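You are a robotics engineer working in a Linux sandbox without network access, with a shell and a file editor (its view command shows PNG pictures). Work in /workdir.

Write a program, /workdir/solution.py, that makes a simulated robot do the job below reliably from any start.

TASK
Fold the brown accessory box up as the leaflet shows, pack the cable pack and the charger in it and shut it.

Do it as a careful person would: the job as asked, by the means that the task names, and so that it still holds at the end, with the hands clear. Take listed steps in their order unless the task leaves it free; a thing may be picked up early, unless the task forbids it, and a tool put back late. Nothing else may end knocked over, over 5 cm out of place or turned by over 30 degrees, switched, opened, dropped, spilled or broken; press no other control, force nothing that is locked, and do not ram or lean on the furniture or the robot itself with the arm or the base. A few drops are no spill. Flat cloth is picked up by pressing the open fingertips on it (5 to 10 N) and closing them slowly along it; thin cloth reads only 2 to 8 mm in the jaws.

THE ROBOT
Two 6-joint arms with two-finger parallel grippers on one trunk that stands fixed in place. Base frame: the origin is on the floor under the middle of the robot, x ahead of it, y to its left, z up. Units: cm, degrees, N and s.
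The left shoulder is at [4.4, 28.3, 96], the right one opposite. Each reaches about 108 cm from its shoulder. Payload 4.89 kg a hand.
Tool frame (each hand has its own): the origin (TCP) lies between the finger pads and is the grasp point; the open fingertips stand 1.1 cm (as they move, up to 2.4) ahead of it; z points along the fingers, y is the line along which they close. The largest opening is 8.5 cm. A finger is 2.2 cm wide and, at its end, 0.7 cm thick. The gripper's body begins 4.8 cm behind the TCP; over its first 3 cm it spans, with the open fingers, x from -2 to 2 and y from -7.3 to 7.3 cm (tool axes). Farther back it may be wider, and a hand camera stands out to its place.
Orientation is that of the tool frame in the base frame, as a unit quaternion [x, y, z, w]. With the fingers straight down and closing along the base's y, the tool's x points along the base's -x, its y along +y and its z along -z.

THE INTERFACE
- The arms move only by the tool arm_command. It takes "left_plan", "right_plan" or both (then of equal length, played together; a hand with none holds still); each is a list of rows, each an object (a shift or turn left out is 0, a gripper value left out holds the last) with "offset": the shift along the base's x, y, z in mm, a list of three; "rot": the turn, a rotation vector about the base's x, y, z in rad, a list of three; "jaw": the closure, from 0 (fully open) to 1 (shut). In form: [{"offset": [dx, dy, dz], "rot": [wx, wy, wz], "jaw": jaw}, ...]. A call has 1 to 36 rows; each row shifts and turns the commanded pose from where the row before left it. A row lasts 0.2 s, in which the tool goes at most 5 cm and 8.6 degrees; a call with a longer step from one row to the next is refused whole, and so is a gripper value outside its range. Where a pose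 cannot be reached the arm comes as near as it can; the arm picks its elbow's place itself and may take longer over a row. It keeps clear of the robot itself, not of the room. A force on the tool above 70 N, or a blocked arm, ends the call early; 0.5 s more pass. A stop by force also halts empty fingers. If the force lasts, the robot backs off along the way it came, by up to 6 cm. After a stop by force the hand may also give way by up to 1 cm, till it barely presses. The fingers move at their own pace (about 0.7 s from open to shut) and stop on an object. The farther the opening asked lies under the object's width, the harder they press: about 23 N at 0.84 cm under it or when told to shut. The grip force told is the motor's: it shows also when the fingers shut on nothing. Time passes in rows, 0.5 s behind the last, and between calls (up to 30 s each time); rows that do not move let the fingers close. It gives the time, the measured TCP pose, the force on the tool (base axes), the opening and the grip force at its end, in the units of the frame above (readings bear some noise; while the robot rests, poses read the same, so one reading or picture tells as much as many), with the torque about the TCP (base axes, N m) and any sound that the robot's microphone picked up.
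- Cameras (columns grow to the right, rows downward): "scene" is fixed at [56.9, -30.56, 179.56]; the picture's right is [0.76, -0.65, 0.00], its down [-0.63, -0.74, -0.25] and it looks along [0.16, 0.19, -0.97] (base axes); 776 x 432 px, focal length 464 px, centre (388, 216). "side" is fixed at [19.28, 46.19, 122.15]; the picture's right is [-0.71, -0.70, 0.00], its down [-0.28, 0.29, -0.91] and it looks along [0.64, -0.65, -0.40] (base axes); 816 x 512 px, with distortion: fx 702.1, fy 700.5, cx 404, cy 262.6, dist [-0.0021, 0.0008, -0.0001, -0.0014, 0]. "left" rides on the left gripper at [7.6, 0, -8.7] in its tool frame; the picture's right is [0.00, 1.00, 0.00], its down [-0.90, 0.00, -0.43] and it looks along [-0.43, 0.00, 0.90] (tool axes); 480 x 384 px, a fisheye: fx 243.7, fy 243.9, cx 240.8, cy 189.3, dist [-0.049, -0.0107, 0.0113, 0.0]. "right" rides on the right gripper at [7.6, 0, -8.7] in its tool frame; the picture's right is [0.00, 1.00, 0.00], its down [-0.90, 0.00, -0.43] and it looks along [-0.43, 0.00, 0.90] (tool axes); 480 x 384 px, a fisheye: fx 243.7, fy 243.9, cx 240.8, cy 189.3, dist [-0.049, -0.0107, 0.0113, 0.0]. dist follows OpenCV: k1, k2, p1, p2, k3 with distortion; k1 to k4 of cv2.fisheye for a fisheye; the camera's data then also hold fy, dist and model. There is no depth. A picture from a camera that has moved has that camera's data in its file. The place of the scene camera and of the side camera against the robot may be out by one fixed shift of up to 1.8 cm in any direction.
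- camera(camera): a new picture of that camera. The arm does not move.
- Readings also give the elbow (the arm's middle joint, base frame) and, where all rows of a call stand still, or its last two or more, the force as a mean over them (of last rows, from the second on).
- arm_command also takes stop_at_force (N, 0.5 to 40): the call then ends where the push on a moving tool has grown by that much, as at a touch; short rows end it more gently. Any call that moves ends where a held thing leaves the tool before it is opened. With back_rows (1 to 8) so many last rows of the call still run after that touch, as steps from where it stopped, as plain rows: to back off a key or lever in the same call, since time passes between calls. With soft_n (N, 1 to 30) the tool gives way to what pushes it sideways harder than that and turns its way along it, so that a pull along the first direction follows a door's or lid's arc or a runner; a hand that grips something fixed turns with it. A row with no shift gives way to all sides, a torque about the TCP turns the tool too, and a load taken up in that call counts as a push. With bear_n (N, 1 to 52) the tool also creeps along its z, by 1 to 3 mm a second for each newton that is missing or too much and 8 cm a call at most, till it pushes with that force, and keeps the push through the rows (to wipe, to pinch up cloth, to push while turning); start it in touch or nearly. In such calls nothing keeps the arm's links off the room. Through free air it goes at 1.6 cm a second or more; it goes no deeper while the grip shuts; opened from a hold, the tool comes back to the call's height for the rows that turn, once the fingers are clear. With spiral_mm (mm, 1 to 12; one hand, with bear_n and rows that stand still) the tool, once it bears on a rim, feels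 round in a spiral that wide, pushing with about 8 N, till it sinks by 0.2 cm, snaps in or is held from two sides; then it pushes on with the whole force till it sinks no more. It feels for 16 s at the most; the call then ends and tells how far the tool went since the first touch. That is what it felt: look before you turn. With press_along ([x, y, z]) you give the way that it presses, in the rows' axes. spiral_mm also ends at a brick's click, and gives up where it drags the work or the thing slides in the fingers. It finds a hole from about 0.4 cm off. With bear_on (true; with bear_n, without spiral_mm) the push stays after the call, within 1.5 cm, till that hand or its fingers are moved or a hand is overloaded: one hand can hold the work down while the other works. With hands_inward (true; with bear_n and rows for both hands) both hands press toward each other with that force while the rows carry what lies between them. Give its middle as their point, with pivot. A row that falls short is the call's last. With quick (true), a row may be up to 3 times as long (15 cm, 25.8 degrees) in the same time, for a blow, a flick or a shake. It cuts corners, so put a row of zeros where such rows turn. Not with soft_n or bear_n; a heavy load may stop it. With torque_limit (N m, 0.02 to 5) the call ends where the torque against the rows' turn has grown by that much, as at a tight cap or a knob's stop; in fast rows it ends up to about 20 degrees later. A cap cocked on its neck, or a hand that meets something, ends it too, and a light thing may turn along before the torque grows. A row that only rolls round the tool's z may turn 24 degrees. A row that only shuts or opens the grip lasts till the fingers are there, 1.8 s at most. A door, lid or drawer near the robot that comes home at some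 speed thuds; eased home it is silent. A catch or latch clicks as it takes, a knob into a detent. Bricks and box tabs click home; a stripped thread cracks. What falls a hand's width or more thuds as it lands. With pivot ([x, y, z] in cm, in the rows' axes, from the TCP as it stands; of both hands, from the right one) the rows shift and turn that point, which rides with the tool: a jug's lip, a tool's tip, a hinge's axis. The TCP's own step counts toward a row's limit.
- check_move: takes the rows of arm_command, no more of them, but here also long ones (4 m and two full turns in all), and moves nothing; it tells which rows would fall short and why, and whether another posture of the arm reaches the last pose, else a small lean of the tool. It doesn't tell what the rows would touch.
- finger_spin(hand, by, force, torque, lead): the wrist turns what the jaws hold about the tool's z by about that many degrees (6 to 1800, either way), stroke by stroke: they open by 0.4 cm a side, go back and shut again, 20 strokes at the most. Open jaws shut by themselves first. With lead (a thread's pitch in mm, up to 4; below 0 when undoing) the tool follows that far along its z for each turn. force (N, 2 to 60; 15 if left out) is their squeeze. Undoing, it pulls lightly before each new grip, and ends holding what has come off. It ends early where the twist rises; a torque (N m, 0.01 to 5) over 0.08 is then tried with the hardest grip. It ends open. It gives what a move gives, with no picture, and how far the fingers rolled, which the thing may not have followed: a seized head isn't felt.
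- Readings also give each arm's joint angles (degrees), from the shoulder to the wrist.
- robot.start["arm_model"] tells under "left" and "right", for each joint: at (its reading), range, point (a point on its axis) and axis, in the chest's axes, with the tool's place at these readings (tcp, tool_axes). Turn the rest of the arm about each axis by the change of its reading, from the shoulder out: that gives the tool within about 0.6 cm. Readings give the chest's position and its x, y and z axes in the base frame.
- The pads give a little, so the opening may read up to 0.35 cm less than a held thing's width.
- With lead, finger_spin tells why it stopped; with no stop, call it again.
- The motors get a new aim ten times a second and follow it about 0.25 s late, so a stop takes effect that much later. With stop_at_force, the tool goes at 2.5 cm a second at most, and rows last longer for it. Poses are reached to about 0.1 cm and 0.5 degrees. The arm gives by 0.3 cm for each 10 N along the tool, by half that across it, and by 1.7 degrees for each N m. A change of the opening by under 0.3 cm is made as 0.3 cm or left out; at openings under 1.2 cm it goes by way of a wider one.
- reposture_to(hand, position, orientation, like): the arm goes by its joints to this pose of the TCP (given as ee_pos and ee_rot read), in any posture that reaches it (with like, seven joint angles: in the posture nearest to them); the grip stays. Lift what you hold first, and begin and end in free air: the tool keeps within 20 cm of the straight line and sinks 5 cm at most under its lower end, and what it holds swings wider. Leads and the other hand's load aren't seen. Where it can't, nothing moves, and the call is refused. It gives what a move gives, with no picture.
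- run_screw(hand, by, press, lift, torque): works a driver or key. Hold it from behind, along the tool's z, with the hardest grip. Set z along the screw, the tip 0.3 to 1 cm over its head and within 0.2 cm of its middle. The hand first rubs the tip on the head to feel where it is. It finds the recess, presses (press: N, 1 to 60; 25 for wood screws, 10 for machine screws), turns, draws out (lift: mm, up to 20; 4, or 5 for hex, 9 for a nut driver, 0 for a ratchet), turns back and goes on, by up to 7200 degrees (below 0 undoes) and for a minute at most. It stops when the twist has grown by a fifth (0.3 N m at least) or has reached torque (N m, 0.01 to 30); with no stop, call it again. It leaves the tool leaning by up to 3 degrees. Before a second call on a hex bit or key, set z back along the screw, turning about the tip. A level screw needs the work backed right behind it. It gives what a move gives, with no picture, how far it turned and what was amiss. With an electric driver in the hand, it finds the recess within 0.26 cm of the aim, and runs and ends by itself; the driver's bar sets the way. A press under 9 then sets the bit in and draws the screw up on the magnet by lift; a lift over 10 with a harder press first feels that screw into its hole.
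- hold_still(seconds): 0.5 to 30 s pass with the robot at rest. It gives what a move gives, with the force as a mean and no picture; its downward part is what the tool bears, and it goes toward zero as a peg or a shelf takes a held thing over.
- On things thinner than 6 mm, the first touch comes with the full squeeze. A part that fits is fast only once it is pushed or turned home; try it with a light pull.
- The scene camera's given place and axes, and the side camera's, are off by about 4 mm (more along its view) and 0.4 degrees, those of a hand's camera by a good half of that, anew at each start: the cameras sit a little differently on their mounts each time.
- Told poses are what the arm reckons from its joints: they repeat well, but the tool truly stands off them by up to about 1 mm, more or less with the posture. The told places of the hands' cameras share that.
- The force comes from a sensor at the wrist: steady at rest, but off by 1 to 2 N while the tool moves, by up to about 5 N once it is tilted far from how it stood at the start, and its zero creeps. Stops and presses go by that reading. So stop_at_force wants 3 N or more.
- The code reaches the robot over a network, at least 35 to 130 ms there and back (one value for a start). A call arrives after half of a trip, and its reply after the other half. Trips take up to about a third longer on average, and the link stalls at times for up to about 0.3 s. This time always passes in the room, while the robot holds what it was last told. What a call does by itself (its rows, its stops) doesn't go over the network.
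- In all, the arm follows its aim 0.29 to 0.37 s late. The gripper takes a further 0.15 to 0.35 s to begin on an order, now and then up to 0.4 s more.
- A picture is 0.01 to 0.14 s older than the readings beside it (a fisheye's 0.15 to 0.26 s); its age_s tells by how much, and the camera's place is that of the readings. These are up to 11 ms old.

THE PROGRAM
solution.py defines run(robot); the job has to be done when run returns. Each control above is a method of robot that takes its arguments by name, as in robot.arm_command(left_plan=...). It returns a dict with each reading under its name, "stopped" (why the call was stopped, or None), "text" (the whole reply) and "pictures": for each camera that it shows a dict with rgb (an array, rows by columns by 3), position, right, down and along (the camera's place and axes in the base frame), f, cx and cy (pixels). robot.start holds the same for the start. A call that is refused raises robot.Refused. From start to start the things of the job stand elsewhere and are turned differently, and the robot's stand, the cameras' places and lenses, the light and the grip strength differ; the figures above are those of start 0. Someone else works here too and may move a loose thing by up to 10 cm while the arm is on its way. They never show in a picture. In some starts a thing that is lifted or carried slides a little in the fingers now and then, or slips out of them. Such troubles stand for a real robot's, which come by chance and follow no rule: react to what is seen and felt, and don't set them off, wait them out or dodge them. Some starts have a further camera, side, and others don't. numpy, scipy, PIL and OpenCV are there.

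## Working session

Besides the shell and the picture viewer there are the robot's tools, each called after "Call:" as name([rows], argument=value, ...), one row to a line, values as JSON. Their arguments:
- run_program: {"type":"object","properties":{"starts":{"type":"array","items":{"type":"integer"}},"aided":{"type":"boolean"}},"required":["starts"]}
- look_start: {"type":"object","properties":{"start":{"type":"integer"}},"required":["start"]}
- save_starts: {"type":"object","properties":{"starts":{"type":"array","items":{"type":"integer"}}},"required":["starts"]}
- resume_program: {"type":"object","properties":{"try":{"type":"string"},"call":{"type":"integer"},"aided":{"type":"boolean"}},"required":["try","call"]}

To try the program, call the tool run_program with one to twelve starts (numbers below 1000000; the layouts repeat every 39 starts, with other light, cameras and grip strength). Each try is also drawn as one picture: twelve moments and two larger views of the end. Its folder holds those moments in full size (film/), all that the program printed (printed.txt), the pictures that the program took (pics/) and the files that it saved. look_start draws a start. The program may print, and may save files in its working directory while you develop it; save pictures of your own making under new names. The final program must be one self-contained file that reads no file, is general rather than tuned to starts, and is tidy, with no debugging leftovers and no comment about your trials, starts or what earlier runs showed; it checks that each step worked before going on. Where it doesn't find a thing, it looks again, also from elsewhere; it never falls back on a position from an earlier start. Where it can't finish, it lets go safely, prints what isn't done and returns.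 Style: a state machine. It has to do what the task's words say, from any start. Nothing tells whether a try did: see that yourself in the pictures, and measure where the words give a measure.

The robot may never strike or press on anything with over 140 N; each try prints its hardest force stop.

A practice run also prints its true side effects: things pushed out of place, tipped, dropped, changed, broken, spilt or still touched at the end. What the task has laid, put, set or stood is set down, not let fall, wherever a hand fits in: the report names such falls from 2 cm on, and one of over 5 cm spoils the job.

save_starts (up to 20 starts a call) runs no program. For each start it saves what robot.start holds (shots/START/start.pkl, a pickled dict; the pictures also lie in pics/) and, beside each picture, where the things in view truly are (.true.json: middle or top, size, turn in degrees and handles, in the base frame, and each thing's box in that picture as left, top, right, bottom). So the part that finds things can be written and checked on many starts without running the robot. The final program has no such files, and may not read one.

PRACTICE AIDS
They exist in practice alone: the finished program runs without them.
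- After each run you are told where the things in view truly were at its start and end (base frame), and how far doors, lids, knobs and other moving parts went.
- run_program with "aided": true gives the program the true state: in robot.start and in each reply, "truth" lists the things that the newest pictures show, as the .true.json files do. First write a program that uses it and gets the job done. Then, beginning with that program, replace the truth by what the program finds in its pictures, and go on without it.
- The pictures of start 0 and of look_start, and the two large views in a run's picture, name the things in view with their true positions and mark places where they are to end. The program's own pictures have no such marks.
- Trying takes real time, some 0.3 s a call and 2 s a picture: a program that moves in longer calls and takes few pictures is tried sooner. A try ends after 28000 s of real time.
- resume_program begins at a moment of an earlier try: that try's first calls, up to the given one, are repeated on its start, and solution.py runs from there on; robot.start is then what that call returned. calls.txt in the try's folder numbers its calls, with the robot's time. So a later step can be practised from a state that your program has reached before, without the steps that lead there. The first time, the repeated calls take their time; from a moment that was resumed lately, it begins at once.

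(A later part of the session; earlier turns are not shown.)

View /tmp/m.png

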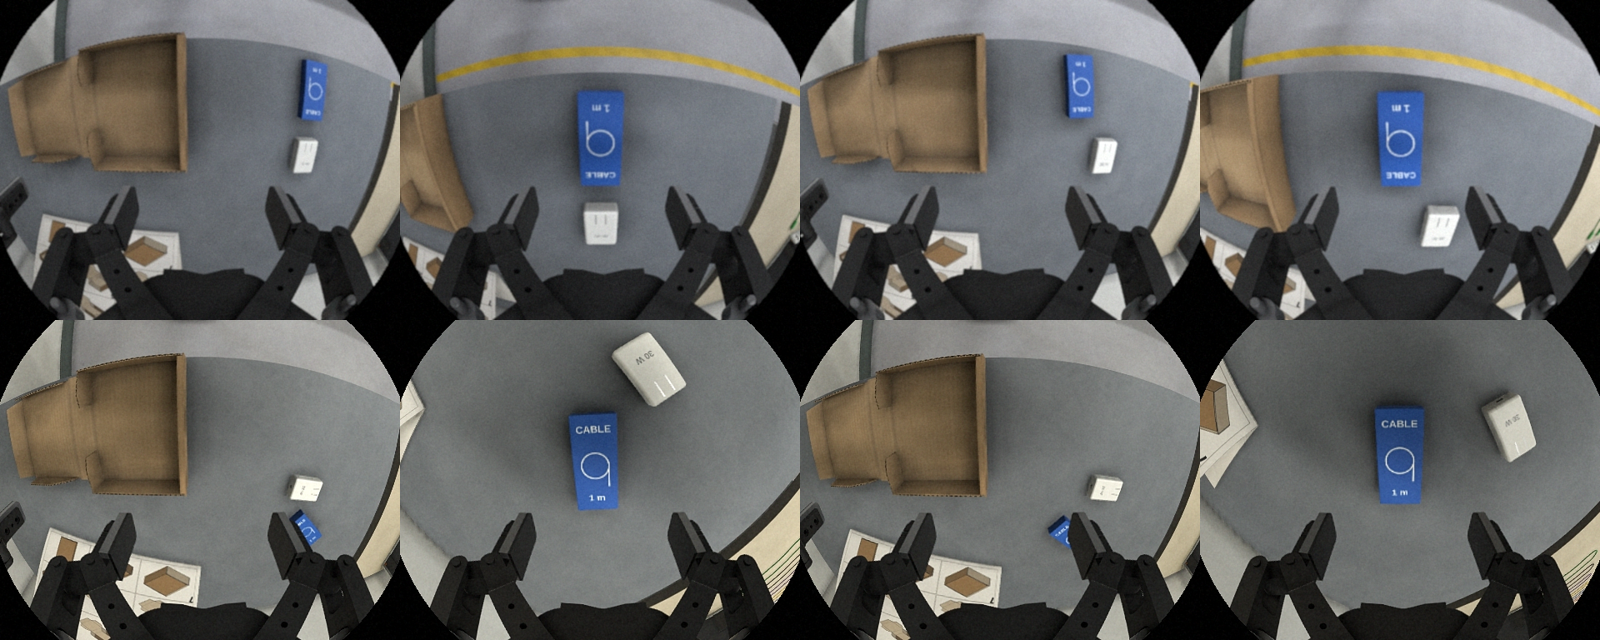

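Call:
run_program(starts=[136,142,147,157,201,176,3914,7823,11707,50001,77777,123456])

```text
start 136: the program ran to its end; ended at 613 s after 264 calls; force stops 0; side effects: none; picture: runs/056_start136/film.png
truly, at the start (base frame, cm): brown accessory box middle [67.8, -17.6, 74.1], turned -178.0 degrees; cable pack middle [75.3, 26.3, 75.0], turned 67.0 degrees; brown accessory box inside top [67.8, -17.7, 74.3], turned -178.0 degrees; charger middle [62.7, 13.4, 75.1], turned 91.0 degrees; brown accessory box right side middle [54.9, -18.0, 74.1], turned to 0.0 degrees (shut 90.0, open 0.0); brown accessory box right back ear middle [55.4, -28.8, 74.1], turned to 0.0 degrees (shut 90.0, open 0.0); brown accessory box right front ear middle [54.6, -7.3, 74.1], turned to -0.0 degrees (shut 90.0, open 0.0); brown accessory box back wall middle [68.2, -28.4, 74.1], turned to -0.0 degrees (shut 90.0, open 0.0); brown accessory box right lid wing middle [56.8, -39.4, 74.1], turned to 0.0 degrees (shut 90.0, open 0.0); brown accessory box front wall middle [67.3, -6.7, 74.1], turned to -0.0 degrees (shut 90.0, open 0.0); brown accessory box wall top middle [67.2, -3.8, 74.1], turned to -0.0 degrees (shut 90.0, open 0.0); brown accessory box lid middle [68.5, -38.7, 74.1], turned to 0.0 degrees (shut 90.0, open 0.0); brown accessory box inner wall middle [67.1, -0.8, 74.1], turned to -0.0 degrees (shut 90.0, open 0.0); brown accessory box left side middle [80.6, -17.1, 74.1], turned to 0.0 degrees (shut 90.0, open 0.0); brown accessory box left back ear middle [80.9, -27.8, 74.1], turned to 0.0 degrees (shut 90.0, open 0.0); brown accessory box left front ear middle [80.1, -6.3, 74.1], turned to -0.0 degrees (shut 90.0, open 0.0)
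truly, at the end (base frame, cm): brown accessory box middle [60.0, -6.5, 74.1], turned -180.0 degrees; cable pack middle [57.3, -6.8, 75.3], turned 0.0 degrees; brown accessory box inside top [60.0, -6.7, 74.3], turned -180.0 degrees; charger middle [64.5, -6.8, 75.4], turned 90.0 degrees; brown accessory box wall top middle [60.0, 1.3, 79.5], turned to 89.3 degrees (shut 90.0, open 0.0); brown accessory box lid middle [60.0, -7.2, 79.4], turned to 92.7 degrees (shut 90.0, open 0.0); brown accessory box lid flap middle [60.0, 0.5, 77.1], turned to 87.0 degrees (shut 90.0, open 0.0); brown accessory box front wall middle [60.0, 1.7, 76.8], turned to 89.5 degrees (shut 90.0, open 0.0); brown accessory box back wall middle [60.0, -14.8, 76.8], turned to 87.7 degrees (shut 90.0, open 0.0); brown accessory box inner wall middle [60.0, 0.9, 76.9], turned to 89.9 degrees (shut 90.0, open 0.0); brown accessory box left front ear middle [67.2, 1.3, 76.8], turned to 89.6 degrees (shut 90.0, open 0.0); brown accessory box left back ear middle [67.3, -14.4, 76.8], turned to 89.5 degrees (shut 90.0, open 0.0); brown accessory box right front ear middle [52.8, 1.3, 76.8], turned to 89.6 degrees (shut 90.0, open 0.0); brown accessory box right back ear middle [52.8, -14.4, 76.8], turned to 89.5 degrees (shut 90.0, open 0.0); brown accessory box left lid wing middle [69.6, -6.9, 77.4], turned to 94.6 degrees (shut 90.0, open 0.0); brown accessory box left side middle [70.2, -6.5, 76.8], turned to 89.9 degrees (shut 90.0, open 0.0)
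truly, parts that move: brown accessory box right side turns from 90 (shut) to 0 (open) degrees: 0 at the start, 0 to 158 on the way, 89.7 at the end; brown accessory box right back ear turns from 90 (shut) to 0 (open) degrees: 0 at the start, -68.9 to 145 on the way, 89.5 at the end; brown accessory box right front ear turns from 90 (shut) to 0 (open) degrees: -0 at the start, -69 to 144.5 on the way, 89.6 at the end; brown accessory box back wall turns from 90 (shut) to 0 (open) degrees: -0 at the start, -0 to 90.5 on the way, 87.7 at the end; brown accessory box right lid wing turns from 90 (shut) to 0 (open) degrees: 0 at the start, 0 to 165.6 on the way, 96.7 at the end; brown accessory box front wall turns from 90 (shut) to 0 (open) degrees: -0 at the start, -0 to 90.3 on the way, 89.5 at the end; brown accessory box wall top turns from 90 (shut) to 0 (open) degrees: -0 at the start, -0 to 98.1 on the way, 89.3 at the end; brown accessory box lid turns from 90 (shut) to 0 (open) degrees: 0 at the start, 0 to 92.7 on the way, 92.7 at the end

start 142: the program ran to its end; ended at 674 s after 283 calls; force stops 0; side effects: none; picture: runs/056_start142/film.png
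truly, at the start (base frame, cm): brown accessory box middle [80.0, -24.6, 74.1], turned -171.0 degrees; cable pack middle [85.3, 15.8, 75.0], turned -141.0 degrees; brown accessory box inside top [80.1, -24.8, 74.3], turned -171.0 degrees; charger middle [97.3, 0.9, 75.1], turned -32.0 degrees; brown accessory box right back ear middle [69.0, -37.2, 74.1], turned to 0.0 degrees (shut 90.0, open 0.0); brown accessory box right side middle [67.4, -26.6, 74.1], turned to 0.0 degrees (shut 90.0, open 0.0); brown accessory box right lid wing middle [71.7, -47.6, 74.1], turned to 0.0 degrees (shut 90.0, open 0.0); brown accessory box right front ear middle [65.8, -15.9, 74.1], turned to -0.0 degrees (shut 90.0, open 0.0); brown accessory box back wall middle [81.7, -35.3, 74.1], turned to -0.0 degrees (shut 90.0, open 0.0); brown accessory box lid middle [83.2, -45.5, 74.1], turned to 0.0 degrees (shut 90.0, open 0.0); brown accessory box front wall middle [78.4, -13.9, 74.1], turned to -0.0 degrees (shut 90.0, open 0.0); brown accessory box lid flap middle [84.7, -55.2, 74.1], turned to 0.0 degrees (shut 90.0, open 0.0); brown accessory box wall top middle [78.0, -11.0, 74.1], turned to -0.0 degrees (shut 90.0, open 0.0); brown accessory box inner wall middle [77.5, -8.1, 74.1], turned to -0.0 degrees (shut 90.0, open 0.0); brown accessory box left back ear middle [94.3, -33.3, 74.1], turned to 0.0 degrees (shut 90.0, open 0.0); brown accessory box left side middle [92.7, -22.7, 74.1], turned to 0.0 degrees (shut 90.0, open 0.0)
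truly, at the end (base frame, cm): brown accessory box middle [73.9, -6.7, 74.1], turned -180.0 degrees; cable pack middle [71.3, -6.9, 75.3], turned -180.0 degrees; brown accessory box inside top [73.9, -6.9, 74.3], turned -180.0 degrees; charger middle [78.2, -6.9, 75.4], turned -91.0 degrees; brown accessory box wall top middle [73.9, 1.2, 79.5], turned to 87.9 degrees (shut 90.0, open 0.0); brown accessory box lid middle [73.9, -7.4, 79.2], turned to 93.8 degrees (shut 90.0, open 0.0); brown accessory box back wall middle [74.0, -14.9, 76.8], turned to 87.7 degrees (shut 90.0, open 0.0); brown accessory box front wall middle [73.9, 1.5, 76.8], turned to 89.5 degrees (shut 90.0, open 0.0); brown accessory box inner wall middle [73.9, 0.8, 76.9], turned to 91.3 degrees (shut 90.0, open 0.0); brown accessory box lid flap middle [73.9, 0.3, 76.8], turned to 86.0 degrees (shut 90.0, open 0.0); brown accessory box left back ear middle [81.2, -14.5, 76.8], turned to 89.5 degrees (shut 90.0, open 0.0); brown accessory box left front ear middle [81.1, 1.2, 76.8], turned to 89.6 degrees (shut 90.0, open 0.0); brown accessory box right back ear middle [66.7, -14.6, 76.8], turned to 89.5 degrees (shut 90.0, open 0.0); brown accessory box right front ear middle [66.7, 1.1, 76.8], turned to 89.6 degrees (shut 90.0, open 0.0); brown accessory box left lid wing middle [83.5, -7.1, 77.2], turned to 94.3 degrees (shut 90.0, open 0.0); brown accessory box left side middle [84.1, -6.6, 76.8], turned to 89.7 degrees (shut 90.0, open 0.0)
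truly, parts that move: brown accessory box right back ear turns from 90 (shut) to 0 (open) degrees: 0 at the start, -69.7 to 145.9 on the way, 89.5 at the end; brown accessory box right side turns from 90 (shut) to 0 (open) degrees: 0 at the start, 0 to 158.2 on the way, 89.9 at the end; brown accessory box right lid wing turns from 90 (shut) to 0 (open) degrees: 0 at the start, 0 to 162.1 on the way, 94.6 at the end; brown accessory box right front ear turns from 90 (shut) to 0 (open) degrees: -0 at the start, -69.7 to 146 on the way, 89.6 at the end; brown accessory box back wall turns from 90 (shut) to 0 (open) degrees: -0 at the start, -0.4 to 90.5 on the way, 87.7 at the end; brown accessory box lid turns from 90 (shut) to 0 (open) degrees: 0 at the start, -0.1 to 93.8 on the way, 93.8 at the end; brown accessory box front wall turns from 90 (shut) to 0 (open) degrees: -0 at the start, -0 to 90.5 on the way, 89.5 at the end; brown accessory box lid flap turns from 90 (shut) to 0 (open) degrees: 0 at the start, 0 to 114.8 on the way, 86 at the end

start 147: the program ran to its end; ended at 647 s after 287 calls; force stops 0; side effects: none; picture: runs/056_start147/film.png
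truly, at the start (base frame, cm): brown accessory box middle [80.8, -12.1, 74.1], turned 142.0 degrees; cable pack middle [92.4, 20.6, 75.0], turned 73.0 degrees; brown accessory box inside top [80.7, -12.2, 74.3], turned 142.0 degrees; charger middle [71.8, 21.0, 75.1], turned 25.0 degrees; brown accessory box right lid wing middle [58.4, -21.8, 74.1], turned to 0.0 degrees (shut 90.0, open 0.0); brown accessory box right back ear middle [64.1, -12.7, 74.1], turned to 0.0 degrees (shut 90.0, open 0.0); brown accessory box lid middle [67.9, -28.8, 74.1], turned to -0.0 degrees (shut 90.0, open 0.0); brown accessory box back wall middle [74.2, -20.6, 74.1], turned to -0.0 degrees (shut 90.0, open 0.0); brown accessory box lid flap middle [61.8, -36.6, 74.1], turned to 0.0 degrees (shut 90.0, open 0.0); brown accessory box right front ear middle [77.3, 4.3, 74.1], turned to -0.0 degrees (shut 90.0, open 0.0); brown accessory box right side middle [70.7, -4.2, 74.1], turned to 0.0 degrees (shut 90.0, open 0.0); brown accessory box left lid wing middle [77.0, -36.2, 74.1], turned to 0.0 degrees (shut 90.0, open 0.0); brown accessory box left back ear middle [84.4, -28.4, 74.1], turned to 0.0 degrees (shut 90.0, open 0.0)
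truly, at the end (base frame, cm): brown accessory box middle [68.4, -6.5, 74.1], turned 180.0 degrees; cable pack middle [65.9, -6.8, 75.3], turned 0.0 degrees; brown accessory box inside top [68.4, -6.7, 74.3], turned 180.0 degrees; charger middle [72.8, -6.8, 75.4], turned 90.0 degrees; brown accessory box wall top middle [68.4, 1.4, 79.5], turned to 88.3 degrees (shut 90.0, open 0.0); brown accessory box lid middle [68.4, -7.2, 79.4], turned to 92.9 degrees (shut 90.0, open 0.0); brown accessory box back wall middle [68.4, -14.7, 76.8], turned to 87.7 degrees (shut 90.0, open 0.0); brown accessory box lid flap middle [68.4, 0.5, 77.1], turned to 86.8 degrees (shut 90.0, open 0.0); brown accessory box front wall middle [68.4, 1.7, 76.8], turned to 89.5 degrees (shut 90.0, open 0.0); brown accessory box inner wall middle [68.4, 1.0, 76.9], turned to 91.0 degrees (shut 90.0, open 0.0); brown accessory box left back ear middle [75.7, -14.3, 76.8], turned to 89.5 degrees (shut 90.0, open 0.0); brown accessory box left front ear middle [75.7, 1.4, 76.8], turned to 89.6 degrees (shut 90.0, open 0.0); brown accessory box right back ear middle [61.2, -14.3, 76.8], turned to 89.5 degrees (shut 90.0, open 0.0); brown accessory box right front ear middle [61.2, 1.4, 76.8], turned to 89.6 degrees (shut 90.0, open 0.0); brown accessory box left lid wing middle [77.9, -6.9, 77.3], turned to 95.7 degrees (shut 90.0, open 0.0); brown accessory box left side middle [78.6, -6.5, 76.8], turned to 89.5 degrees (shut 90.0, open 0.0)
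truly, parts that move: brown accessory box right lid wing turns from 90 (shut) to 0 (open) degrees: 0 at the start, 0 to 162.8 on the way, 95.3 at the end; brown accessory box right back ear turns from 90 (shut) to 0 (open) degrees: 0 at the start, -68.7 to 145.2 on the way, 89.5 at the end; brown accessory box lid turns from 90 (shut) to 0 (open) degrees: -0 at the start, -0.1 to 92.9 on the way, 92.9 at the end; brown accessory box back wall turns from 90 (shut) to 0 (open) degrees: -0 at the start, -0.6 to 90.5 on the way, 87.7 at the end; brown accessory box lid flap turns from 90 (shut) to 0 (open) degrees: 0 at the start, 0 to 116.2 on the way, 86.8 at the end; brown accessory box right front ear turns from 90 (shut) to 0 (open) degrees: -0 at the start, -68.7 to 144.8 on the way, 89.6 at the end; brown accessory box right side turns from 90 (shut) to 0 (open) degrees: 0 at the start, 0 to 157.8 on the way, 89.6 at the end; brown accessory box left lid wing turns from 90 (shut) to 0 (open) degrees: 0 at the start, 0 to 163.5 on the way, 95.7 at the end

start 157: the program ran to its end; ended at 643 s after 275 calls; force stops 0; side effects: none; picture: runs/056_start157/film.png
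truly, at the start (base frame, cm): brown accessory box middle [69.8, -8.3, 74.1], turned 160.0 degrees; cable pack middle [81.4, 22.5, 75.0], turned -112.0 degrees; brown accessory box inside top [69.7, -8.5, 74.3], turned 160.0 degrees; charger middle [62.6, 18.6, 75.1], turned -28.0 degrees; brown accessory box lid middle [62.6, -28.2, 74.1], turned to -0.0 degrees (shut 90.0, open 0.0); brown accessory box back wall middle [66.1, -18.5, 74.1], turned to -0.0 degrees (shut 90.0, open 0.0); brown accessory box left lid wing middle [73.5, -32.5, 74.1], turned to 0.0 degrees (shut 90.0, open 0.0); brown accessory box right lid wing middle [51.4, -24.5, 74.1], turned to 0.0 degrees (shut 90.0, open 0.0); brown accessory box left back ear middle [78.2, -22.8, 74.1], turned to 0.0 degrees (shut 90.0, open 0.0); brown accessory box right back ear middle [54.1, -14.1, 74.1], turned to 0.0 degrees (shut 90.0, open 0.0); brown accessory box lid flap middle [59.2, -37.4, 74.1], turned to 0.0 degrees (shut 90.0, open 0.0); brown accessory box left side middle [81.8, -12.7, 74.1], turned to 0.0 degrees (shut 90.0, open 0.0); brown accessory box right side middle [57.7, -4.0, 74.1], turned to 0.0 degrees (shut 90.0, open 0.0); brown accessory box front wall middle [73.5, 1.9, 74.1], turned to -0.0 degrees (shut 90.0, open 0.0); brown accessory box left front ear middle [85.5, -2.6, 74.1], turned to -0.0 degrees (shut 90.0, open 0.0); brown accessory box right front ear middle [61.4, 6.2, 74.1], turned to -0.0 degrees (shut 90.0, open 0.0)
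truly, at the end (base frame, cm): brown accessory box middle [63.2, -6.4, 74.1], turned 180.0 degrees; cable pack middle [60.5, -6.9, 75.3], turned 180.0 degrees; brown accessory box inside top [63.2, -6.6, 74.3], turned 180.0 degrees; charger middle [67.6, -6.7, 75.4], turned -90.0 degrees; brown accessory box wall top middle [63.2, 1.4, 79.5], turned to 88.6 degrees (shut 90.0, open 0.0); brown accessory box lid flap middle [63.2, 0.6, 77.2], turned to 87.3 degrees (shut 90.0, open 0.0); brown accessory box lid middle [63.2, -7.1, 79.4], turned to 92.4 degrees (shut 90.0, open 0.0); brown accessory box front wall middle [63.2, 1.8, 76.8], turned to 89.5 degrees (shut 90.0, open 0.0); brown accessory box inner wall middle [63.2, 1.0, 76.9], turned to 90.7 degrees (shut 90.0, open 0.0); brown accessory box back wall middle [63.2, -14.7, 76.8], turned to 87.7 degrees (shut 90.0, open 0.0); brown accessory box left front ear middle [70.5, 1.4, 76.8], turned to 89.6 degrees (shut 90.0, open 0.0); brown accessory box left back ear middle [70.4, -14.3, 76.8], turned to 89.4 degrees (shut 90.0, open 0.0); brown accessory box right front ear middle [56.0, 1.4, 76.8], turned to 89.6 degrees (shut 90.0, open 0.0); brown accessory box right back ear middle [55.9, -14.2, 76.8], turned to 89.5 degrees (shut 90.0, open 0.0); brown accessory box left lid wing middle [72.7, -6.9, 77.4], turned to 96.1 degrees (shut 90.0, open 0.0); brown accessory box left side middle [73.4, -6.5, 76.8], turned to 89.3 degrees (shut 90.0, open 0.0)
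truly, parts that move: brown accessory box lid turns from 90 (shut) to 0 (open) degrees: -0 at the start, -0 to 92.4 on the way, 92.4 at the end; brown accessory box back wall turns from 90 (shut) to 0 (open) degrees: -0 at the start, -0 to 90.5 on the way, 87.7 at the end; brown accessory box left lid wing turns from 90 (shut) to 0 (open) degrees: 0 at the start, 0 to 163.5 on the way, 96.1 at the end; brown accessory box right lid wing turns from 90 (shut) to 0 (open) degrees: 0 at the start, 0 to 164.5 on the way, 96.7 at the end; brown accessory box left back ear turns from 90 (shut) to 0 (open) degrees: 0 at the start, -63.7 to 144.3 on the way, 89.4 at the end; brown accessory box right back ear turns from 90 (shut) to 0 (open) degrees: 0 at the start, -66.8 to 145.2 on the way, 89.5 at the end; brown accessory box lid flap turns from 90 (shut) to 0 (open) degrees: 0 at the start, 0 to 114.4 on the way, 87.3 at the end; brown accessory box left side turns from 90 (shut) to 0 (open) degrees: 0 at the start, 0 to 156.4 on the way, 89.3 at the end

start 201: the program ran to its end; ended at 661 s after 290 calls; force stops 0; side effects: none; picture: runs/056_start201/film.png
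truly, at the start (base frame, cm): brown accessory box middle [66.4, -19.1, 74.1], turned 160.0 degrees; cable pack middle [87.1, 2.9, 75.0], turned 134.0 degrees; brown accessory box inside top [66.3, -19.3, 74.3], turned 160.0 degrees; charger middle [66.3, 8.5, 75.1], turned -77.0 degrees; brown accessory box right lid wing middle [48.1, -35.4, 74.1], turned to 0.0 degrees (shut 90.0, open 0.0); brown accessory box right back ear middle [50.7, -24.9, 74.1], turned to 0.0 degrees (shut 90.0, open 0.0); brown accessory box lid middle [59.2, -39.0, 74.1], turned to 0.0 degrees (shut 90.0, open 0.0); brown accessory box back wall middle [62.7, -29.3, 74.1], turned to -0.0 degrees (shut 90.0, open 0.0); brown accessory box lid flap middle [55.9, -48.3, 74.1], turned to 0.0 degrees (shut 90.0, open 0.0); brown accessory box right side middle [54.3, -14.8, 74.1], turned to 0.0 degrees (shut 90.0, open 0.0); brown accessory box left lid wing middle [70.2, -43.3, 74.1], turned to 0.0 degrees (shut 90.0, open 0.0); brown accessory box left back ear middle [74.8, -33.5, 74.1], turned to 0.0 degrees (shut 90.0, open 0.0); brown accessory box inner wall middle [72.0, -3.3, 74.1], turned to -0.0 degrees (shut 90.0, open 0.0); brown accessory box right front ear middle [57.9, -4.7, 74.1], turned to -0.0 degrees (shut 90.0, open 0.0); brown accessory box left side middle [78.4, -23.4, 74.1], turned to 0.0 degrees (shut 90.0, open 0.0); brown accessory box wall top middle [71.0, -6.1, 74.1], turned to -0.0 degrees (shut 90.0, open 0.0)
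truly, at the end (base frame, cm): brown accessory box middle [60.1, -6.7, 74.1], turned -180.0 degrees; cable pack middle [57.6, -7.0, 75.3], turned 0.0 degrees; brown accessory box inside top [60.1, -6.9, 74.3], turned -180.0 degrees; charger middle [64.5, -6.9, 75.4], turned -90.0 degrees; brown accessory box wall top middle [60.1, 1.1, 79.5], turned to 89.9 degrees (shut 90.0, open 0.0); brown accessory box lid middle [60.1, -7.4, 79.4], turned to 92.4 degrees (shut 90.0, open 0.0); brown accessory box lid flap middle [60.1, 0.3, 77.2], turned to 87.3 degrees (shut 90.0, open 0.0); brown accessory box front wall middle [60.1, 1.5, 76.8], turned to 89.5 degrees (shut 90.0, open 0.0); brown accessory box inner wall middle [60.1, 0.8, 76.8], turned to 89.3 degrees (shut 90.0, open 0.0); brown accessory box back wall middle [60.1, -15.0, 76.8], turned to 87.6 degrees (shut 90.0, open 0.0); brown accessory box left front ear middle [67.3, 1.1, 76.8], turned to 89.6 degrees (shut 90.0, open 0.0); brown accessory box left back ear middle [67.3, -14.5, 76.8], turned to 89.5 degrees (shut 90.0, open 0.0); brown accessory box right front ear middle [52.8, 1.1, 76.8], turned to 89.6 degrees (shut 90.0, open 0.0); brown accessory box right back ear middle [52.9, -14.6, 76.8], turned to 89.5 degrees (shut 90.0, open 0.0); brown accessory box left lid wing middle [69.6, -7.1, 77.4], turned to 94.5 degrees (shut 90.0, open 0.0); brown accessory box left side middle [70.3, -6.7, 76.8], turned to 89.7 degrees (shut 90.0, open 0.0)
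truly, parts that move: brown accessory box right lid wing turns from 90 (shut) to 0 (open) degrees: 0 at the start, 0 to 165.7 on the way, 96.5 at the end; brown accessory box right back ear turns from 90 (shut) to 0 (open) degrees: 0 at the start, -70.2 to 144.7 on the way, 89.5 at the end; brown accessory box lid turns from 90 (shut) to 0 (open) degrees: 0 at the start, 0 to 92.4 on the way, 92.4 at the end; brown accessory box back wall turns from 90 (shut) to 0 (open) degrees: -0 at the start, -0 to 90.5 on the way, 87.6 at the end; brown accessory box lid flap turns from 90 (shut) to 0 (open) degrees: 0 at the start, 0 to 114.8 on the way, 87.3 at the end; brown accessory box right side turns from 90 (shut) to 0 (open) degrees: 0 at the start, 0 to 158.4 on the way, 89.5 at the end; brown accessory box left lid wing turns from 90 (shut) to 0 (open) degrees: 0 at the start, 0 to 162.2 on the way, 94.5 at the end; brown accessory box left back ear turns from 90 (shut) to 0 (open) degrees: 0 at the start, -66.5 to 145.6 on the way, 89.5 at the end

start 176: the program ran to its end; ended at 654 s after 281 calls; force stops 0; side effects: none; picture: runs/056_start176/film.png
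truly, at the start (base frame, cm): brown accessory box middle [75.8, -19.9, 74.1], turned -172.0 degrees; cable pack middle [74.7, 15.4, 75.0], turned 87.0 degrees; brown accessory box inside top [75.8, -20.1, 74.3], turned -172.0 degrees; charger middle [60.5, 2.7, 75.1], turned 5.0 degrees; brown accessory box right back ear middle [64.6, -32.3, 74.1], turned to 0.0 degrees (shut 90.0, open 0.0); brown accessory box right side middle [63.1, -21.6, 74.1], turned to 0.0 degrees (shut 90.0, open 0.0); brown accessory box right lid wing middle [67.0, -42.8, 74.1], turned to 0.0 degrees (shut 90.0, open 0.0); brown accessory box back wall middle [77.3, -30.7, 74.1], turned to -0.0 degrees (shut 90.0, open 0.0); brown accessory box right front ear middle [61.7, -11.0, 74.1], turned to -0.0 degrees (shut 90.0, open 0.0); brown accessory box lid middle [78.6, -40.9, 74.1], turned to 0.0 degrees (shut 90.0, open 0.0); brown accessory box front wall middle [74.4, -9.2, 74.1], turned to -0.0 degrees (shut 90.0, open 0.0); brown accessory box inner wall middle [73.6, -3.3, 74.1], turned to -0.0 degrees (shut 90.0, open 0.0); brown accessory box wall top middle [74.0, -6.2, 74.1], turned to -0.0 degrees (shut 90.0, open 0.0); brown accessory box lid flap middle [79.9, -50.6, 74.1], turned to 0.0 degrees (shut 90.0, open 0.0); brown accessory box left back ear middle [89.9, -28.9, 74.1], turned to 0.0 degrees (shut 90.0, open 0.0); brown accessory box left side middle [88.5, -18.2, 74.1], turned to 0.0 degrees (shut 90.0, open 0.0)
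truly, at the end (base frame, cm): brown accessory box middle [63.9, -6.4, 74.1], turned -180.0 degrees; cable pack middle [61.3, -6.5, 75.3], turned 1.0 degrees; brown accessory box inside top [63.9, -6.6, 74.3], turned -180.0 degrees; charger middle [68.4, -6.6, 75.4], turned 90.0 degrees; brown accessory box wall top middle [63.8, 1.5, 79.5], turned to 88.6 degrees (shut 90.0, open 0.0); brown accessory box lid middle [63.9, -7.1, 79.3], turned to 93.0 degrees (shut 90.0, open 0.0); brown accessory box lid flap middle [63.8, 0.6, 77.0], turned to 86.7 degrees (shut 90.0, open 0.0); brown accessory box back wall middle [63.9, -14.7, 76.8], turned to 87.7 degrees (shut 90.0, open 0.0); brown accessory box front wall middle [63.8, 1.8, 76.8], turned to 89.5 degrees (shut 90.0, open 0.0); brown accessory box inner wall middle [63.8, 1.1, 76.9], turned to 90.7 degrees (shut 90.0, open 0.0); brown accessory box left back ear middle [71.1, -14.2, 76.8], turned to 89.5 degrees (shut 90.0, open 0.0); brown accessory box left front ear middle [71.1, 1.5, 76.8], turned to 89.6 degrees (shut 90.0, open 0.0); brown accessory box right back ear middle [56.7, -14.3, 76.8], turned to 89.5 degrees (shut 90.0, open 0.0); brown accessory box right front ear middle [56.6, 1.4, 76.8], turned to 89.6 degrees (shut 90.0, open 0.0); brown accessory box left lid wing middle [73.4, -6.7, 77.3], turned to 95.8 degrees (shut 90.0, open 0.0); brown accessory box left side middle [74.0, -6.3, 76.8], turned to 89.8 degrees (shut 90.0, open 0.0)
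truly, parts that move: brown accessory box right back ear turns from 90 (shut) to 0 (open) degrees: 0 at the start, -68 to 145.5 on the way, 89.5 at the end; brown accessory box right side turns from 90 (shut) to 0 (open) degrees: 0 at the start, 0 to 157.6 on the way, 89.7 at the end; brown accessory box right lid wing turns from 90 (shut) to 0 (open) degrees: 0 at the start, 0 to 165.6 on the way, 96.7 at the end; brown accessory box back wall turns from 90 (shut) to 0 (open) degrees: -0 at the start, -0.2 to 90.5 on the way, 87.7 at the end; brown accessory box right front ear turns from 90 (shut) to 0 (open) degrees: -0 at the start, -68.1 to 144.5 on the way, 89.6 at the end; brown accessory box lid turns from 90 (shut) to 0 (open) degrees: 0 at the start, -0.1 to 93 on the way, 93 at the end; brown accessory box front wall turns from 90 (shut) to 0 (open) degrees: -0 at the start, -0 to 90.5 on the way, 89.5 at the end; brown accessory box inner wall turns from 90 (shut) to 0 (open) degrees: -0 at the start, -0 to 109 on the way, 90.7 at the end

start 3914: the program ran to its end; ended at 661 s after 277 calls; force stops 0; side effects: none; picture: runs/056_start3914/film.png
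truly, at the start (base frame, cm): brown accessory box middle [84.8, -16.9, 74.1], turned 167.0 degrees; cable pack middle [82.1, 11.3, 75.0], turned -179.0 degrees; brown accessory box inside top [84.7, -17.1, 74.3], turned 167.0 degrees; charger middle [79.8, 23.1, 75.1], turned -166.0 degrees; brown accessory box right lid wing middle [68.4, -35.1, 74.1], turned to 0.0 degrees (shut 90.0, open 0.0); brown accessory box right back ear middle [69.8, -24.4, 74.1], turned to 0.0 degrees (shut 90.0, open 0.0); brown accessory box right side middle [72.3, -13.9, 74.1], turned to 0.0 degrees (shut 90.0, open 0.0); brown accessory box lid middle [79.9, -37.5, 74.1], turned to 0.0 degrees (shut 90.0, open 0.0); brown accessory box back wall middle [82.2, -27.4, 74.1], turned to -0.0 degrees (shut 90.0, open 0.0); brown accessory box right front ear middle [74.8, -3.5, 74.1], turned to -0.0 degrees (shut 90.0, open 0.0); brown accessory box lid flap middle [77.6, -47.0, 74.1], turned to 0.0 degrees (shut 90.0, open 0.0); brown accessory box inner wall middle [88.6, -0.6, 74.1], turned to -0.0 degrees (shut 90.0, open 0.0)
truly, at the end (base frame, cm): brown accessory box middle [69.1, -6.8, 74.1], turned 180.0 degrees; cable pack middle [66.4, -7.1, 75.3], turned 180.0 degrees; brown accessory box inside top [69.1, -6.9, 74.3], turned 180.0 degrees; charger middle [73.6, -7.0, 75.4], turned -91.0 degrees; brown accessory box wall top middle [69.1, 1.1, 79.5], turned to 89.6 degrees (shut 90.0, open 0.0); brown accessory box lid middle [69.1, -7.5, 79.3], turned to 93.3 degrees (shut 90.0, open 0.0); brown accessory box front wall middle [69.1, 1.4, 76.8], turned to 89.5 degrees (shut 90.0, open 0.0); brown accessory box lid flap middle [69.1, 0.3, 77.0], turned to 86.5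 degrees (shut 90.0, open 0.0); brown accessory box inner wall middle [69.1, 0.7, 76.8], turned to 89.7 degrees (shut 90.0, open 0.0); brown accessory box back wall middle [69.1, -15.0, 76.8], turned to 87.7 degrees (shut 90.0, open 0.0); brown accessory box left front ear middle [76.4, 1.1, 76.8], turned to 89.6 degrees (shut 90.0, open 0.0); brown accessory box left back ear middle [76.3, -14.6, 76.8], turned to 89.5 degrees (shut 90.0, open 0.0); brown accessory box right front ear middle [61.9, 1.1, 76.8], turned to 89.6 degrees (shut 90.0, open 0.0); brown accessory box right back ear middle [61.9, -14.6, 76.8], turned to 89.5 degrees (shut 90.0, open 0.0); brown accessory box left lid wing middle [78.7, -7.2, 77.3], turned to 94.0 degrees (shut 90.0, open 0.0); brown accessory box left side middle [79.3, -6.8, 76.8], turned to 89.6 degrees (shut 90.0, open 0.0)
truly, parts that move: brown accessory box right lid wing turns from 90 (shut) to 0 (open) degrees: 0 at the start, 0 to 163.8 on the way, 95.4 at the end; brown accessory box right back ear turns from 90 (shut) to 0 (open) degrees: 0 at the start, -68.4 to 144.8 on the way, 89.5 at the end; brown accessory box right side turns from 90 (shut) to 0 (open) degrees: 0 at the start, 0 to 157.8 on the way, 89.5 at the end; brown accessory box lid turns from 90 (shut) to 0 (open) degrees: 0 at the start, -0.1 to 93.3 on the way, 93.3 at the end; brown accessory box back wall turns from 90 (shut) to 0 (open) degrees: -0 at the start, -0.4 to 90.5 on the way, 87.7 at the end; brown accessory box right front ear turns from 90 (shut) to 0 (open) degrees: -0 at the start, -68.5 to 144.7 on the way, 89.6 at the end; brown accessory box lid flap turns from 90 (shut) to 0 (open) degrees: 0 at the start, 0 to 115.3 on the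 way, 86.5 at the end; brown accessory box inner wall turns from 90 (shut) to 0 (open) degrees: -0 at the start, -0 to 109.7 on the way, 89.7 at the end

start 7823: the program ran to its end; ended at 622 s after 271 calls; force stops 0; side effects: none; picture: runs/056_start7823/film.png
truly, at the start (base frame, cm): brown accessory box middle [73.3, -7.5, 74.1], turned 156.0 degrees; cable pack middle [84.4, 31.2, 75.0], turned 2.0 degrees; brown accessory box inside top [73.3, -7.6, 74.3], turned 156.0 degrees; charger middle [64.7, 20.2, 75.1], turned 140.0 degrees; brown accessory box lid middle [64.9, -26.8, 74.1], turned to -0.0 degrees (shut 90.0, open 0.0); brown accessory box left lid wing middle [75.5, -31.8, 74.1], turned to 0.0 degrees (shut 90.0, open 0.0); brown accessory box lid flap middle [61.0, -35.9, 74.1], turned to 0.0 degrees (shut 90.0, open 0.0); brown accessory box back wall middle [69.0, -17.4, 74.1], turned to -0.0 degrees (shut 90.0, open 0.0); brown accessory box right lid wing middle [54.0, -22.4, 74.1], turned to 0.0 degrees (shut 90.0, open 0.0); brown accessory box left back ear middle [80.8, -22.4, 74.1], turned to 0.0 degrees (shut 90.0, open 0.0); brown accessory box right back ear middle [57.3, -12.2, 74.1], turned to 0.0 degrees (shut 90.0, open 0.0); brown accessory box right front ear middle [65.9, 7.5, 74.1], turned to -0.0 degrees (shut 90.0, open 0.0); brown accessory box left side middle [85.1, -12.6, 74.1], turned to 0.0 degrees (shut 90.0, open 0.0); brown accessory box inner wall middle [80.0, 7.9, 74.1], turned to -0.0 degrees (shut 90.0, open 0.0); brown accessory box right side middle [61.6, -2.3, 74.1], turned to 0.0 degrees (shut 90.0, open 0.0); brown accessory box wall top middle [78.9, 5.2, 74.1], turned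 to -0.0 degrees (shut 90.0, open 0.0)
truly, at the end (base frame, cm): brown accessory box middle [64.8, -6.4, 74.1], turned 180.0 degrees; cable pack middle [62.3, -6.7, 75.3], turned 0.0 degrees; brown accessory box inside top [64.8, -6.6, 74.3], turned 180.0 degrees; charger middle [69.3, -6.7, 75.4], turned 90.0 degrees; brown accessory box wall top middle [64.8, 1.4, 79.4], turned to 90.6 degrees (shut 90.0, open 0.0); brown accessory box lid flap middle [64.8, 0.6, 77.2], turned to 87.4 degrees (shut 90.0, open 0.0); brown accessory box lid middle [64.8, -7.1, 79.5], turned to 92.3 degrees (shut 90.0, open 0.0); brown accessory box front wall middle [64.8, 1.8, 76.8], turned to 89.5 degrees (shut 90.0, open 0.0); brown accessory box back wall middle [64.7, -14.7, 76.8], turned to 87.6 degrees (shut 90.0, open 0.0); brown accessory box inner wall middle [64.8, 1.0, 76.8], turned to 88.6 degrees (shut 90.0, open 0.0); brown accessory box left front ear middle [72.0, 1.4, 76.8], turned to 89.6 degrees (shut 90.0, open 0.0); brown accessory box left back ear middle [72.0, -14.3, 76.8], turned to 89.5 degrees (shut 90.0, open 0.0); brown accessory box right front ear middle [57.6, 1.5, 76.8], turned to 89.6 degrees (shut 90.0, open 0.0); brown accessory box right back ear middle [57.5, -14.2, 76.8], turned to 89.5 degrees (shut 90.0, open 0.0); brown accessory box left lid wing middle [74.2, -6.8, 77.4], turned to 96.4 degrees (shut 90.0, open 0.0); brown accessory box left side middle [74.9, -6.5, 76.8], turned to 89.8 degrees (shut 90.0, open 0.0)
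truly, parts that move: brown accessory box lid turns from 90 (shut) to 0 (open) degrees: -0 at the start, -0 to 92.3 on the way, 92.3 at the end; brown accessory box left lid wing turns from 90 (shut) to 0 (open) degrees: 0 at the start, 0 to 165.3 on the way, 96.4 at the end; brown accessory box lid flap turns from 90 (shut) to 0 (open) degrees: 0 at the start, 0 to 114.5 on the way, 87.4 at the end; brown accessory box back wall turns from 90 (shut) to 0 (open) degrees: -0 at the start, -0.1 to 90.5 on the way, 87.6 at the end; brown accessory box right lid wing turns from 90 (shut) to 0 (open) degrees: 0 at the start, 0 to 165.3 on the way, 96.4 at the end; brown accessory box left back ear turns from 90 (shut) to 0 (open) degrees: 0 at the start, -67.4 to 148.2 on the way, 89.5 at the end; brown accessory box right back ear turns from 90 (shut) to 0 (open) degrees: 0 at the start, -67.5 to 144 on the way, 89.5 at the end; brown accessory box right front ear turns from 90 (shut) to 0 (open) degrees: -0 at the start, -67.6 to 143.7 on the way, 89.6 at the end

start 11707: the program ran to its end; ended at 636 s after 269 calls; force stops 0; side effects: none; picture: runs/056_start11707/film.png
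truly, at the start (base frame, cm): brown accessory box middle [73.2, -8.2, 74.1], turned -161.0 degrees; cable pack middle [88.1, 15.6, 75.0], turned 155.0 degrees; brown accessory box inside top [73.2, -8.4, 74.3], turned -161.0 degrees; charger middle [69.3, 25.7, 75.1], turned 19.0 degrees; brown accessory box right back ear middle [64.7, -22.6, 74.1], turned to 0.0 degrees (shut 90.0, open 0.0); brown accessory box right lid wing middle [69.2, -32.4, 74.1], turned to 0.0 degrees (shut 90.0, open 0.0); brown accessory box right side middle [61.1, -12.5, 74.1], turned to 0.0 degrees (shut 90.0, open 0.0); brown accessory box back wall middle [76.8, -18.5, 74.1], turned to -0.0 degrees (shut 90.0, open 0.0); brown accessory box lid middle [80.2, -28.2, 74.1], turned to 0.0 degrees (shut 90.0, open 0.0); brown accessory box inner wall middle [67.6, 7.6, 74.1], turned to -0.0 degrees (shut 90.0, open 0.0); brown accessory box wall top middle [68.6, 4.8, 74.1], turned to -0.0 degrees (shut 90.0, open 0.0); brown accessory box lid flap middle [83.4, -37.5, 74.1], turned to 0.0 degrees (shut 90.0, open 0.0); brown accessory box right front ear middle [57.5, -2.3, 74.1], turned to -0.0 degrees (shut 90.0, open 0.0); brown accessory box front wall middle [69.6, 2.0, 74.1], turned to -0.0 degrees (shut 90.0, open 0.0)
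truly, at the end (base frame, cm): brown accessory box middle [69.1, -6.5, 74.1], turned -180.0 degrees; cable pack middle [66.4, -6.8, 75.3], turned 1.0 degrees; brown accessory box inside top [69.1, -6.6, 74.3], turned -180.0 degrees; charger middle [73.5, -6.7, 75.4], turned 90.0 degrees; brown accessory box wall top middle [69.0, 1.4, 79.5], turned to 88.9 degrees (shut 90.0, open 0.0); brown accessory box lid middle [69.1, -7.2, 79.4], turned to 92.5 degrees (shut 90.0, open 0.0); brown accessory box lid flap middle [69.0, 0.6, 77.2], turned to 87.2 degrees (shut 90.0, open 0.0); brown accessory box back wall middle [69.1, -14.7, 76.8], turned to 87.6 degrees (shut 90.0, open 0.0); brown accessory box front wall middle [69.0, 1.7, 76.8], turned to 89.5 degrees (shut 90.0, open 0.0); brown accessory box inner wall middle [69.0, 1.0, 76.9], turned to 90.3 degrees (shut 90.0, open 0.0); brown accessory box left back ear middle [76.3, -14.3, 76.8], turned to 89.5 degrees (shut 90.0, open 0.0); brown accessory box left front ear middle [76.3, 1.4, 76.8], turned to 89.6 degrees (shut 90.0, open 0.0); brown accessory box right back ear middle [61.8, -14.3, 76.8], turned to 89.5 degrees (shut 90.0, open 0.0); brown accessory box right front ear middle [61.8, 1.4, 76.8], turned to 89.6 degrees (shut 90.0, open 0.0); brown accessory box left lid wing middle [78.6, -6.8, 77.4], turned to 95.5 degrees (shut 90.0, open 0.0); brown accessory box left side middle [79.2, -6.4, 76.8], turned to 89.5 degrees (shut 90.0, open 0.0)
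truly, parts that move: brown accessory box right back ear turns from 90 (shut) to 0 (open) degrees: 0 at the start, -65.8 to 145.1 on the way, 89.5 at the end; brown accessory box right lid wing turns from 90 (shut) to 0 (open) degrees: 0 at the start, 0 to 163.5 on the way, 95.5 at the end; brown accessory box right side turns from 90 (shut) to 0 (open) degrees: 0 at the start, 0 to 157.1 on the way, 89.6 at the end; brown accessory box back wall turns from 90 (shut) to 0 (open) degrees: -0 at the start, -0.1 to 90.5 on the way, 87.6 at the end; brown accessory box lid turns from 90 (shut) to 0 (open) degrees: 0 at the start, -0.1 to 92.5 on the way, 92.5 at the end; brown accessory box inner wall turns from 90 (shut) to 0 (open) degrees: -0 at the start, -0 to 108.9 on the way, 90.3 at the end; brown accessory box wall top turns from 90 (shut) to 0 (open) degrees: -0 at the start, -0 to 98 on the way, 88.9 at the end; brown accessory box lid flap turns from 90 (shut) to 0 (open) degrees: 0 at the start, 0 to 115.5 on the way, 87.2 at the end

start 50001: the program ran to its end; ended at 669 s after 283 calls; force stops 0; side effects: none; picture: runs/056_start50001/film.png
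truly, at the start (base frame, cm): brown accessory box middle [81.9, -26.9, 74.1], turned 168.0 degrees; cable pack middle [94.5, 10.7, 75.0], turned -136.0 degrees; brown accessory box inside top [81.9, -27.1, 74.3], turned 168.0 degrees; charger middle [77.2, 4.5, 75.1], turned -105.0 degrees; brown accessory box right back ear middle [67.2, -34.9, 74.1], turned to 0.0 degrees (shut 90.0, open 0.0); brown accessory box right side middle [69.4, -24.4, 74.1], turned to 0.0 degrees (shut 90.0, open 0.0); brown accessory box right lid wing middle [66.1, -45.6, 74.1], turned to 0.0 degrees (shut 90.0, open 0.0); brown accessory box right front ear middle [71.5, -13.8, 74.1], turned to -0.0 degrees (shut 90.0, open 0.0); brown accessory box back wall middle [79.8, -37.5, 74.1], turned to -0.0 degrees (shut 90.0, open 0.0); brown accessory box lid middle [77.7, -47.6, 74.1], turned to 0.0 degrees (shut 90.0, open 0.0); brown accessory box front wall middle [84.1, -16.3, 74.1], turned to -0.0 degrees (shut 90.0, open 0.0); brown accessory box wall top middle [84.7, -13.4, 74.1], turned to -0.0 degrees (shut 90.0, open 0.0); brown accessory box lid flap middle [75.8, -57.3, 74.1], turned to 0.0 degrees (shut 90.0, open 0.0); brown accessory box inner wall middle [85.3, -10.5, 74.1], turned to -0.0 degrees (shut 90.0, open 0.0); brown accessory box left back ear middle [92.3, -40.0, 74.1], turned to 0.0 degrees (shut 90.0, open 0.0); brown accessory box left side middle [94.5, -29.5, 74.1], turned to 0.0 degrees (shut 90.0, open 0.0)
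truly, at the end (base frame, cm): brown accessory box middle [73.9, -6.5, 74.1], turned 180.0 degrees; cable pack middle [71.3, -6.9, 75.3], turned -180.0 degrees; brown accessory box inside top [73.9, -6.6, 74.3], turned 180.0 degrees; charger middle [78.3, -6.7, 75.4], turned -90.0 degrees; brown accessory box wall top middle [73.9, 1.4, 79.5], turned to 89.3 degrees (shut 90.0, open 0.0); brown accessory box lid middle [73.8, -7.2, 79.4], turned to 92.6 degrees (shut 90.0, open 0.0); brown accessory box lid flap middle [73.9, 0.6, 77.2], turned to 87.1 degrees (shut 90.0, open 0.0); brown accessory box back wall middle [73.8, -14.7, 76.8], turned to 87.6 degrees (shut 90.0, open 0.0); brown accessory box front wall middle [73.9, 1.7, 76.8], turned to 89.5 degrees (shut 90.0, open 0.0); brown accessory box inner wall middle [73.9, 1.0, 76.9], turned to 89.9 degrees (shut 90.0, open 0.0); brown accessory box left back ear middle [81.0, -14.4, 76.8], turned to 89.5 degrees (shut 90.0, open 0.0); brown accessory box left front ear middle [81.1, 1.3, 76.8], turned to 89.6 degrees (shut 90.0, open 0.0); brown accessory box right back ear middle [66.6, -14.3, 76.8], turned to 89.5 degrees (shut 90.0, open 0.0); brown accessory box right front ear middle [66.7, 1.4, 76.8], turned to 89.6 degrees (shut 90.0, open 0.0); brown accessory box left lid wing middle [83.4, -6.9, 77.4], turned to 95.2 degrees (shut 90.0, open 0.0); brown accessory box left side middle [84.0, -6.5, 76.8], turned to 89.8 degrees (shut 90.0, open 0.0)
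truly, parts that move: brown accessory box right back ear turns from 90 (shut) to 0 (open) degrees: 0 at the start, -68.4 to 145 on the way, 89.5 at the end; brown accessory box right side turns from 90 (shut) to 0 (open) degrees: 0 at the start, 0 to 157.8 on the way, 89.6 at the end; brown accessory box right lid wing turns from 90 (shut) to 0 (open) degrees: 0 at the start, 0 to 166.2 on the way, 96.8 at the end; brown accessory box right front ear turns from 90 (shut) to 0 (open) degrees: -0 at the start, -66.2 to 144.5 on the way, 89.6 at the end; brown accessory box back wall turns from 90 (shut) to 0 (open) degrees: -0 at the start, -0 to 90.5 on the way, 87.6 at the end; brown accessory box lid turns from 90 (shut) to 0 (open) degrees: 0 at the start, 0 to 92.6 on the way, 92.6 at the end; brown accessory box front wall turns from 90 (shut) to 0 (open) degrees: -0 at the start, -0 to 90.4 on the way, 89.5 at the end; brown accessory box wall top turns from 90 (shut) to 0 (open) degrees: -0 at the start, -0 to 98.2 on the way, 89.3 at the end

start 77777: the program ran to its end; ended at 658 s after 281 calls; force stops 0; side effects: none; picture: runs/056_start77777/film.png
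truly, at the start (base frame, cm): brown accessory box middle [73.0, -24.1, 74.1], turned 177.0 degrees; cable pack middle [86.0, 13.9, 75.0], turned -31.0 degrees; brown accessory box inside top [73.0, -24.3, 74.3], turned 177.0 degrees; charger middle [73.3, 2.1, 75.1], turned -55.0 degrees; brown accessory box right back ear middle [59.6, -34.1, 74.1], turned to 0.0 degrees (shut 90.0, open 0.0); brown accessory box right lid wing middle [60.0, -44.8, 74.1], turned to 0.0 degrees (shut 90.0, open 0.0); brown accessory box right side middle [60.2, -23.4, 74.1], turned to 0.0 degrees (shut 90.0, open 0.0); brown accessory box back wall middle [72.3, -34.9, 74.1], turned to -0.0 degrees (shut 90.0, open 0.0); brown accessory box lid middle [71.7, -45.2, 74.1], turned to 0.0 degrees (shut 90.0, open 0.0); brown accessory box lid flap middle [71.2, -55.0, 74.1], turned to 0.0 degrees (shut 90.0, open 0.0); brown accessory box right front ear middle [60.8, -12.6, 74.1], turned to -0.0 degrees (shut 90.0, open 0.0); brown accessory box left lid wing middle [83.4, -46.2, 74.1], turned to 0.0 degrees (shut 90.0, open 0.0); brown accessory box left back ear middle [85.1, -35.6, 74.1], turned to 0.0 degrees (shut 90.0, open 0.0); brown accessory box front wall middle [73.6, -13.3, 74.1], turned to -0.0 degrees (shut 90.0, open 0.0); brown accessory box left side middle [85.8, -24.9, 74.1], turned to 0.0 degrees (shut 90.0, open 0.0); brown accessory box wall top middle [73.8, -10.3, 74.1], turned to -0.0 degrees (shut 90.0, open 0.0)
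truly, at the end (base frame, cm): brown accessory box middle [64.1, -6.5, 74.1], turned 180.0 degrees; cable pack middle [61.5, -6.9, 75.3], turned 180.0 degrees; brown accessory box inside top [64.1, -6.7, 74.3], turned 180.0 degrees; charger middle [68.5, -6.8, 75.4], turned -90.0 degrees; brown accessory box wall top middle [64.1, 1.3, 79.5], turned to 90.0 degrees (shut 90.0, open 0.0); brown accessory box lid middle [64.1, -7.2, 79.4], turned to 92.4 degrees (shut 90.0, open 0.0); brown accessory box lid flap middle [64.1, 0.5, 77.2], turned to 87.3 degrees (shut 90.0, open 0.0); brown accessory box back wall middle [64.1, -14.8, 76.8], turned to 87.6 degrees (shut 90.0, open 0.0); brown accessory box front wall middle [64.1, 1.7, 76.8], turned to 89.5 degrees (shut 90.0, open 0.0); brown accessory box inner wall middle [64.1, 0.9, 76.8], turned to 89.2 degrees (shut 90.0, open 0.0); brown accessory box left back ear middle [71.3, -14.4, 76.8], turned to 89.5 degrees (shut 90.0, open 0.0); brown accessory box left front ear middle [71.4, 1.3, 76.8], turned to 89.6 degrees (shut 90.0, open 0.0); brown accessory box right back ear middle [56.8, -14.3, 76.8], turned to 89.5 degrees (shut 90.0, open 0.0); brown accessory box right front ear middle [56.9, 1.4, 76.8], turned to 89.6 degrees (shut 90.0, open 0.0); brown accessory box left lid wing middle [73.6, -6.9, 77.4], turned to 96.4 degrees (shut 90.0, open 0.0); brown accessory box left side middle [74.3, -6.6, 76.8], turned to 90.0 degrees (shut 90.0, open 0.0)
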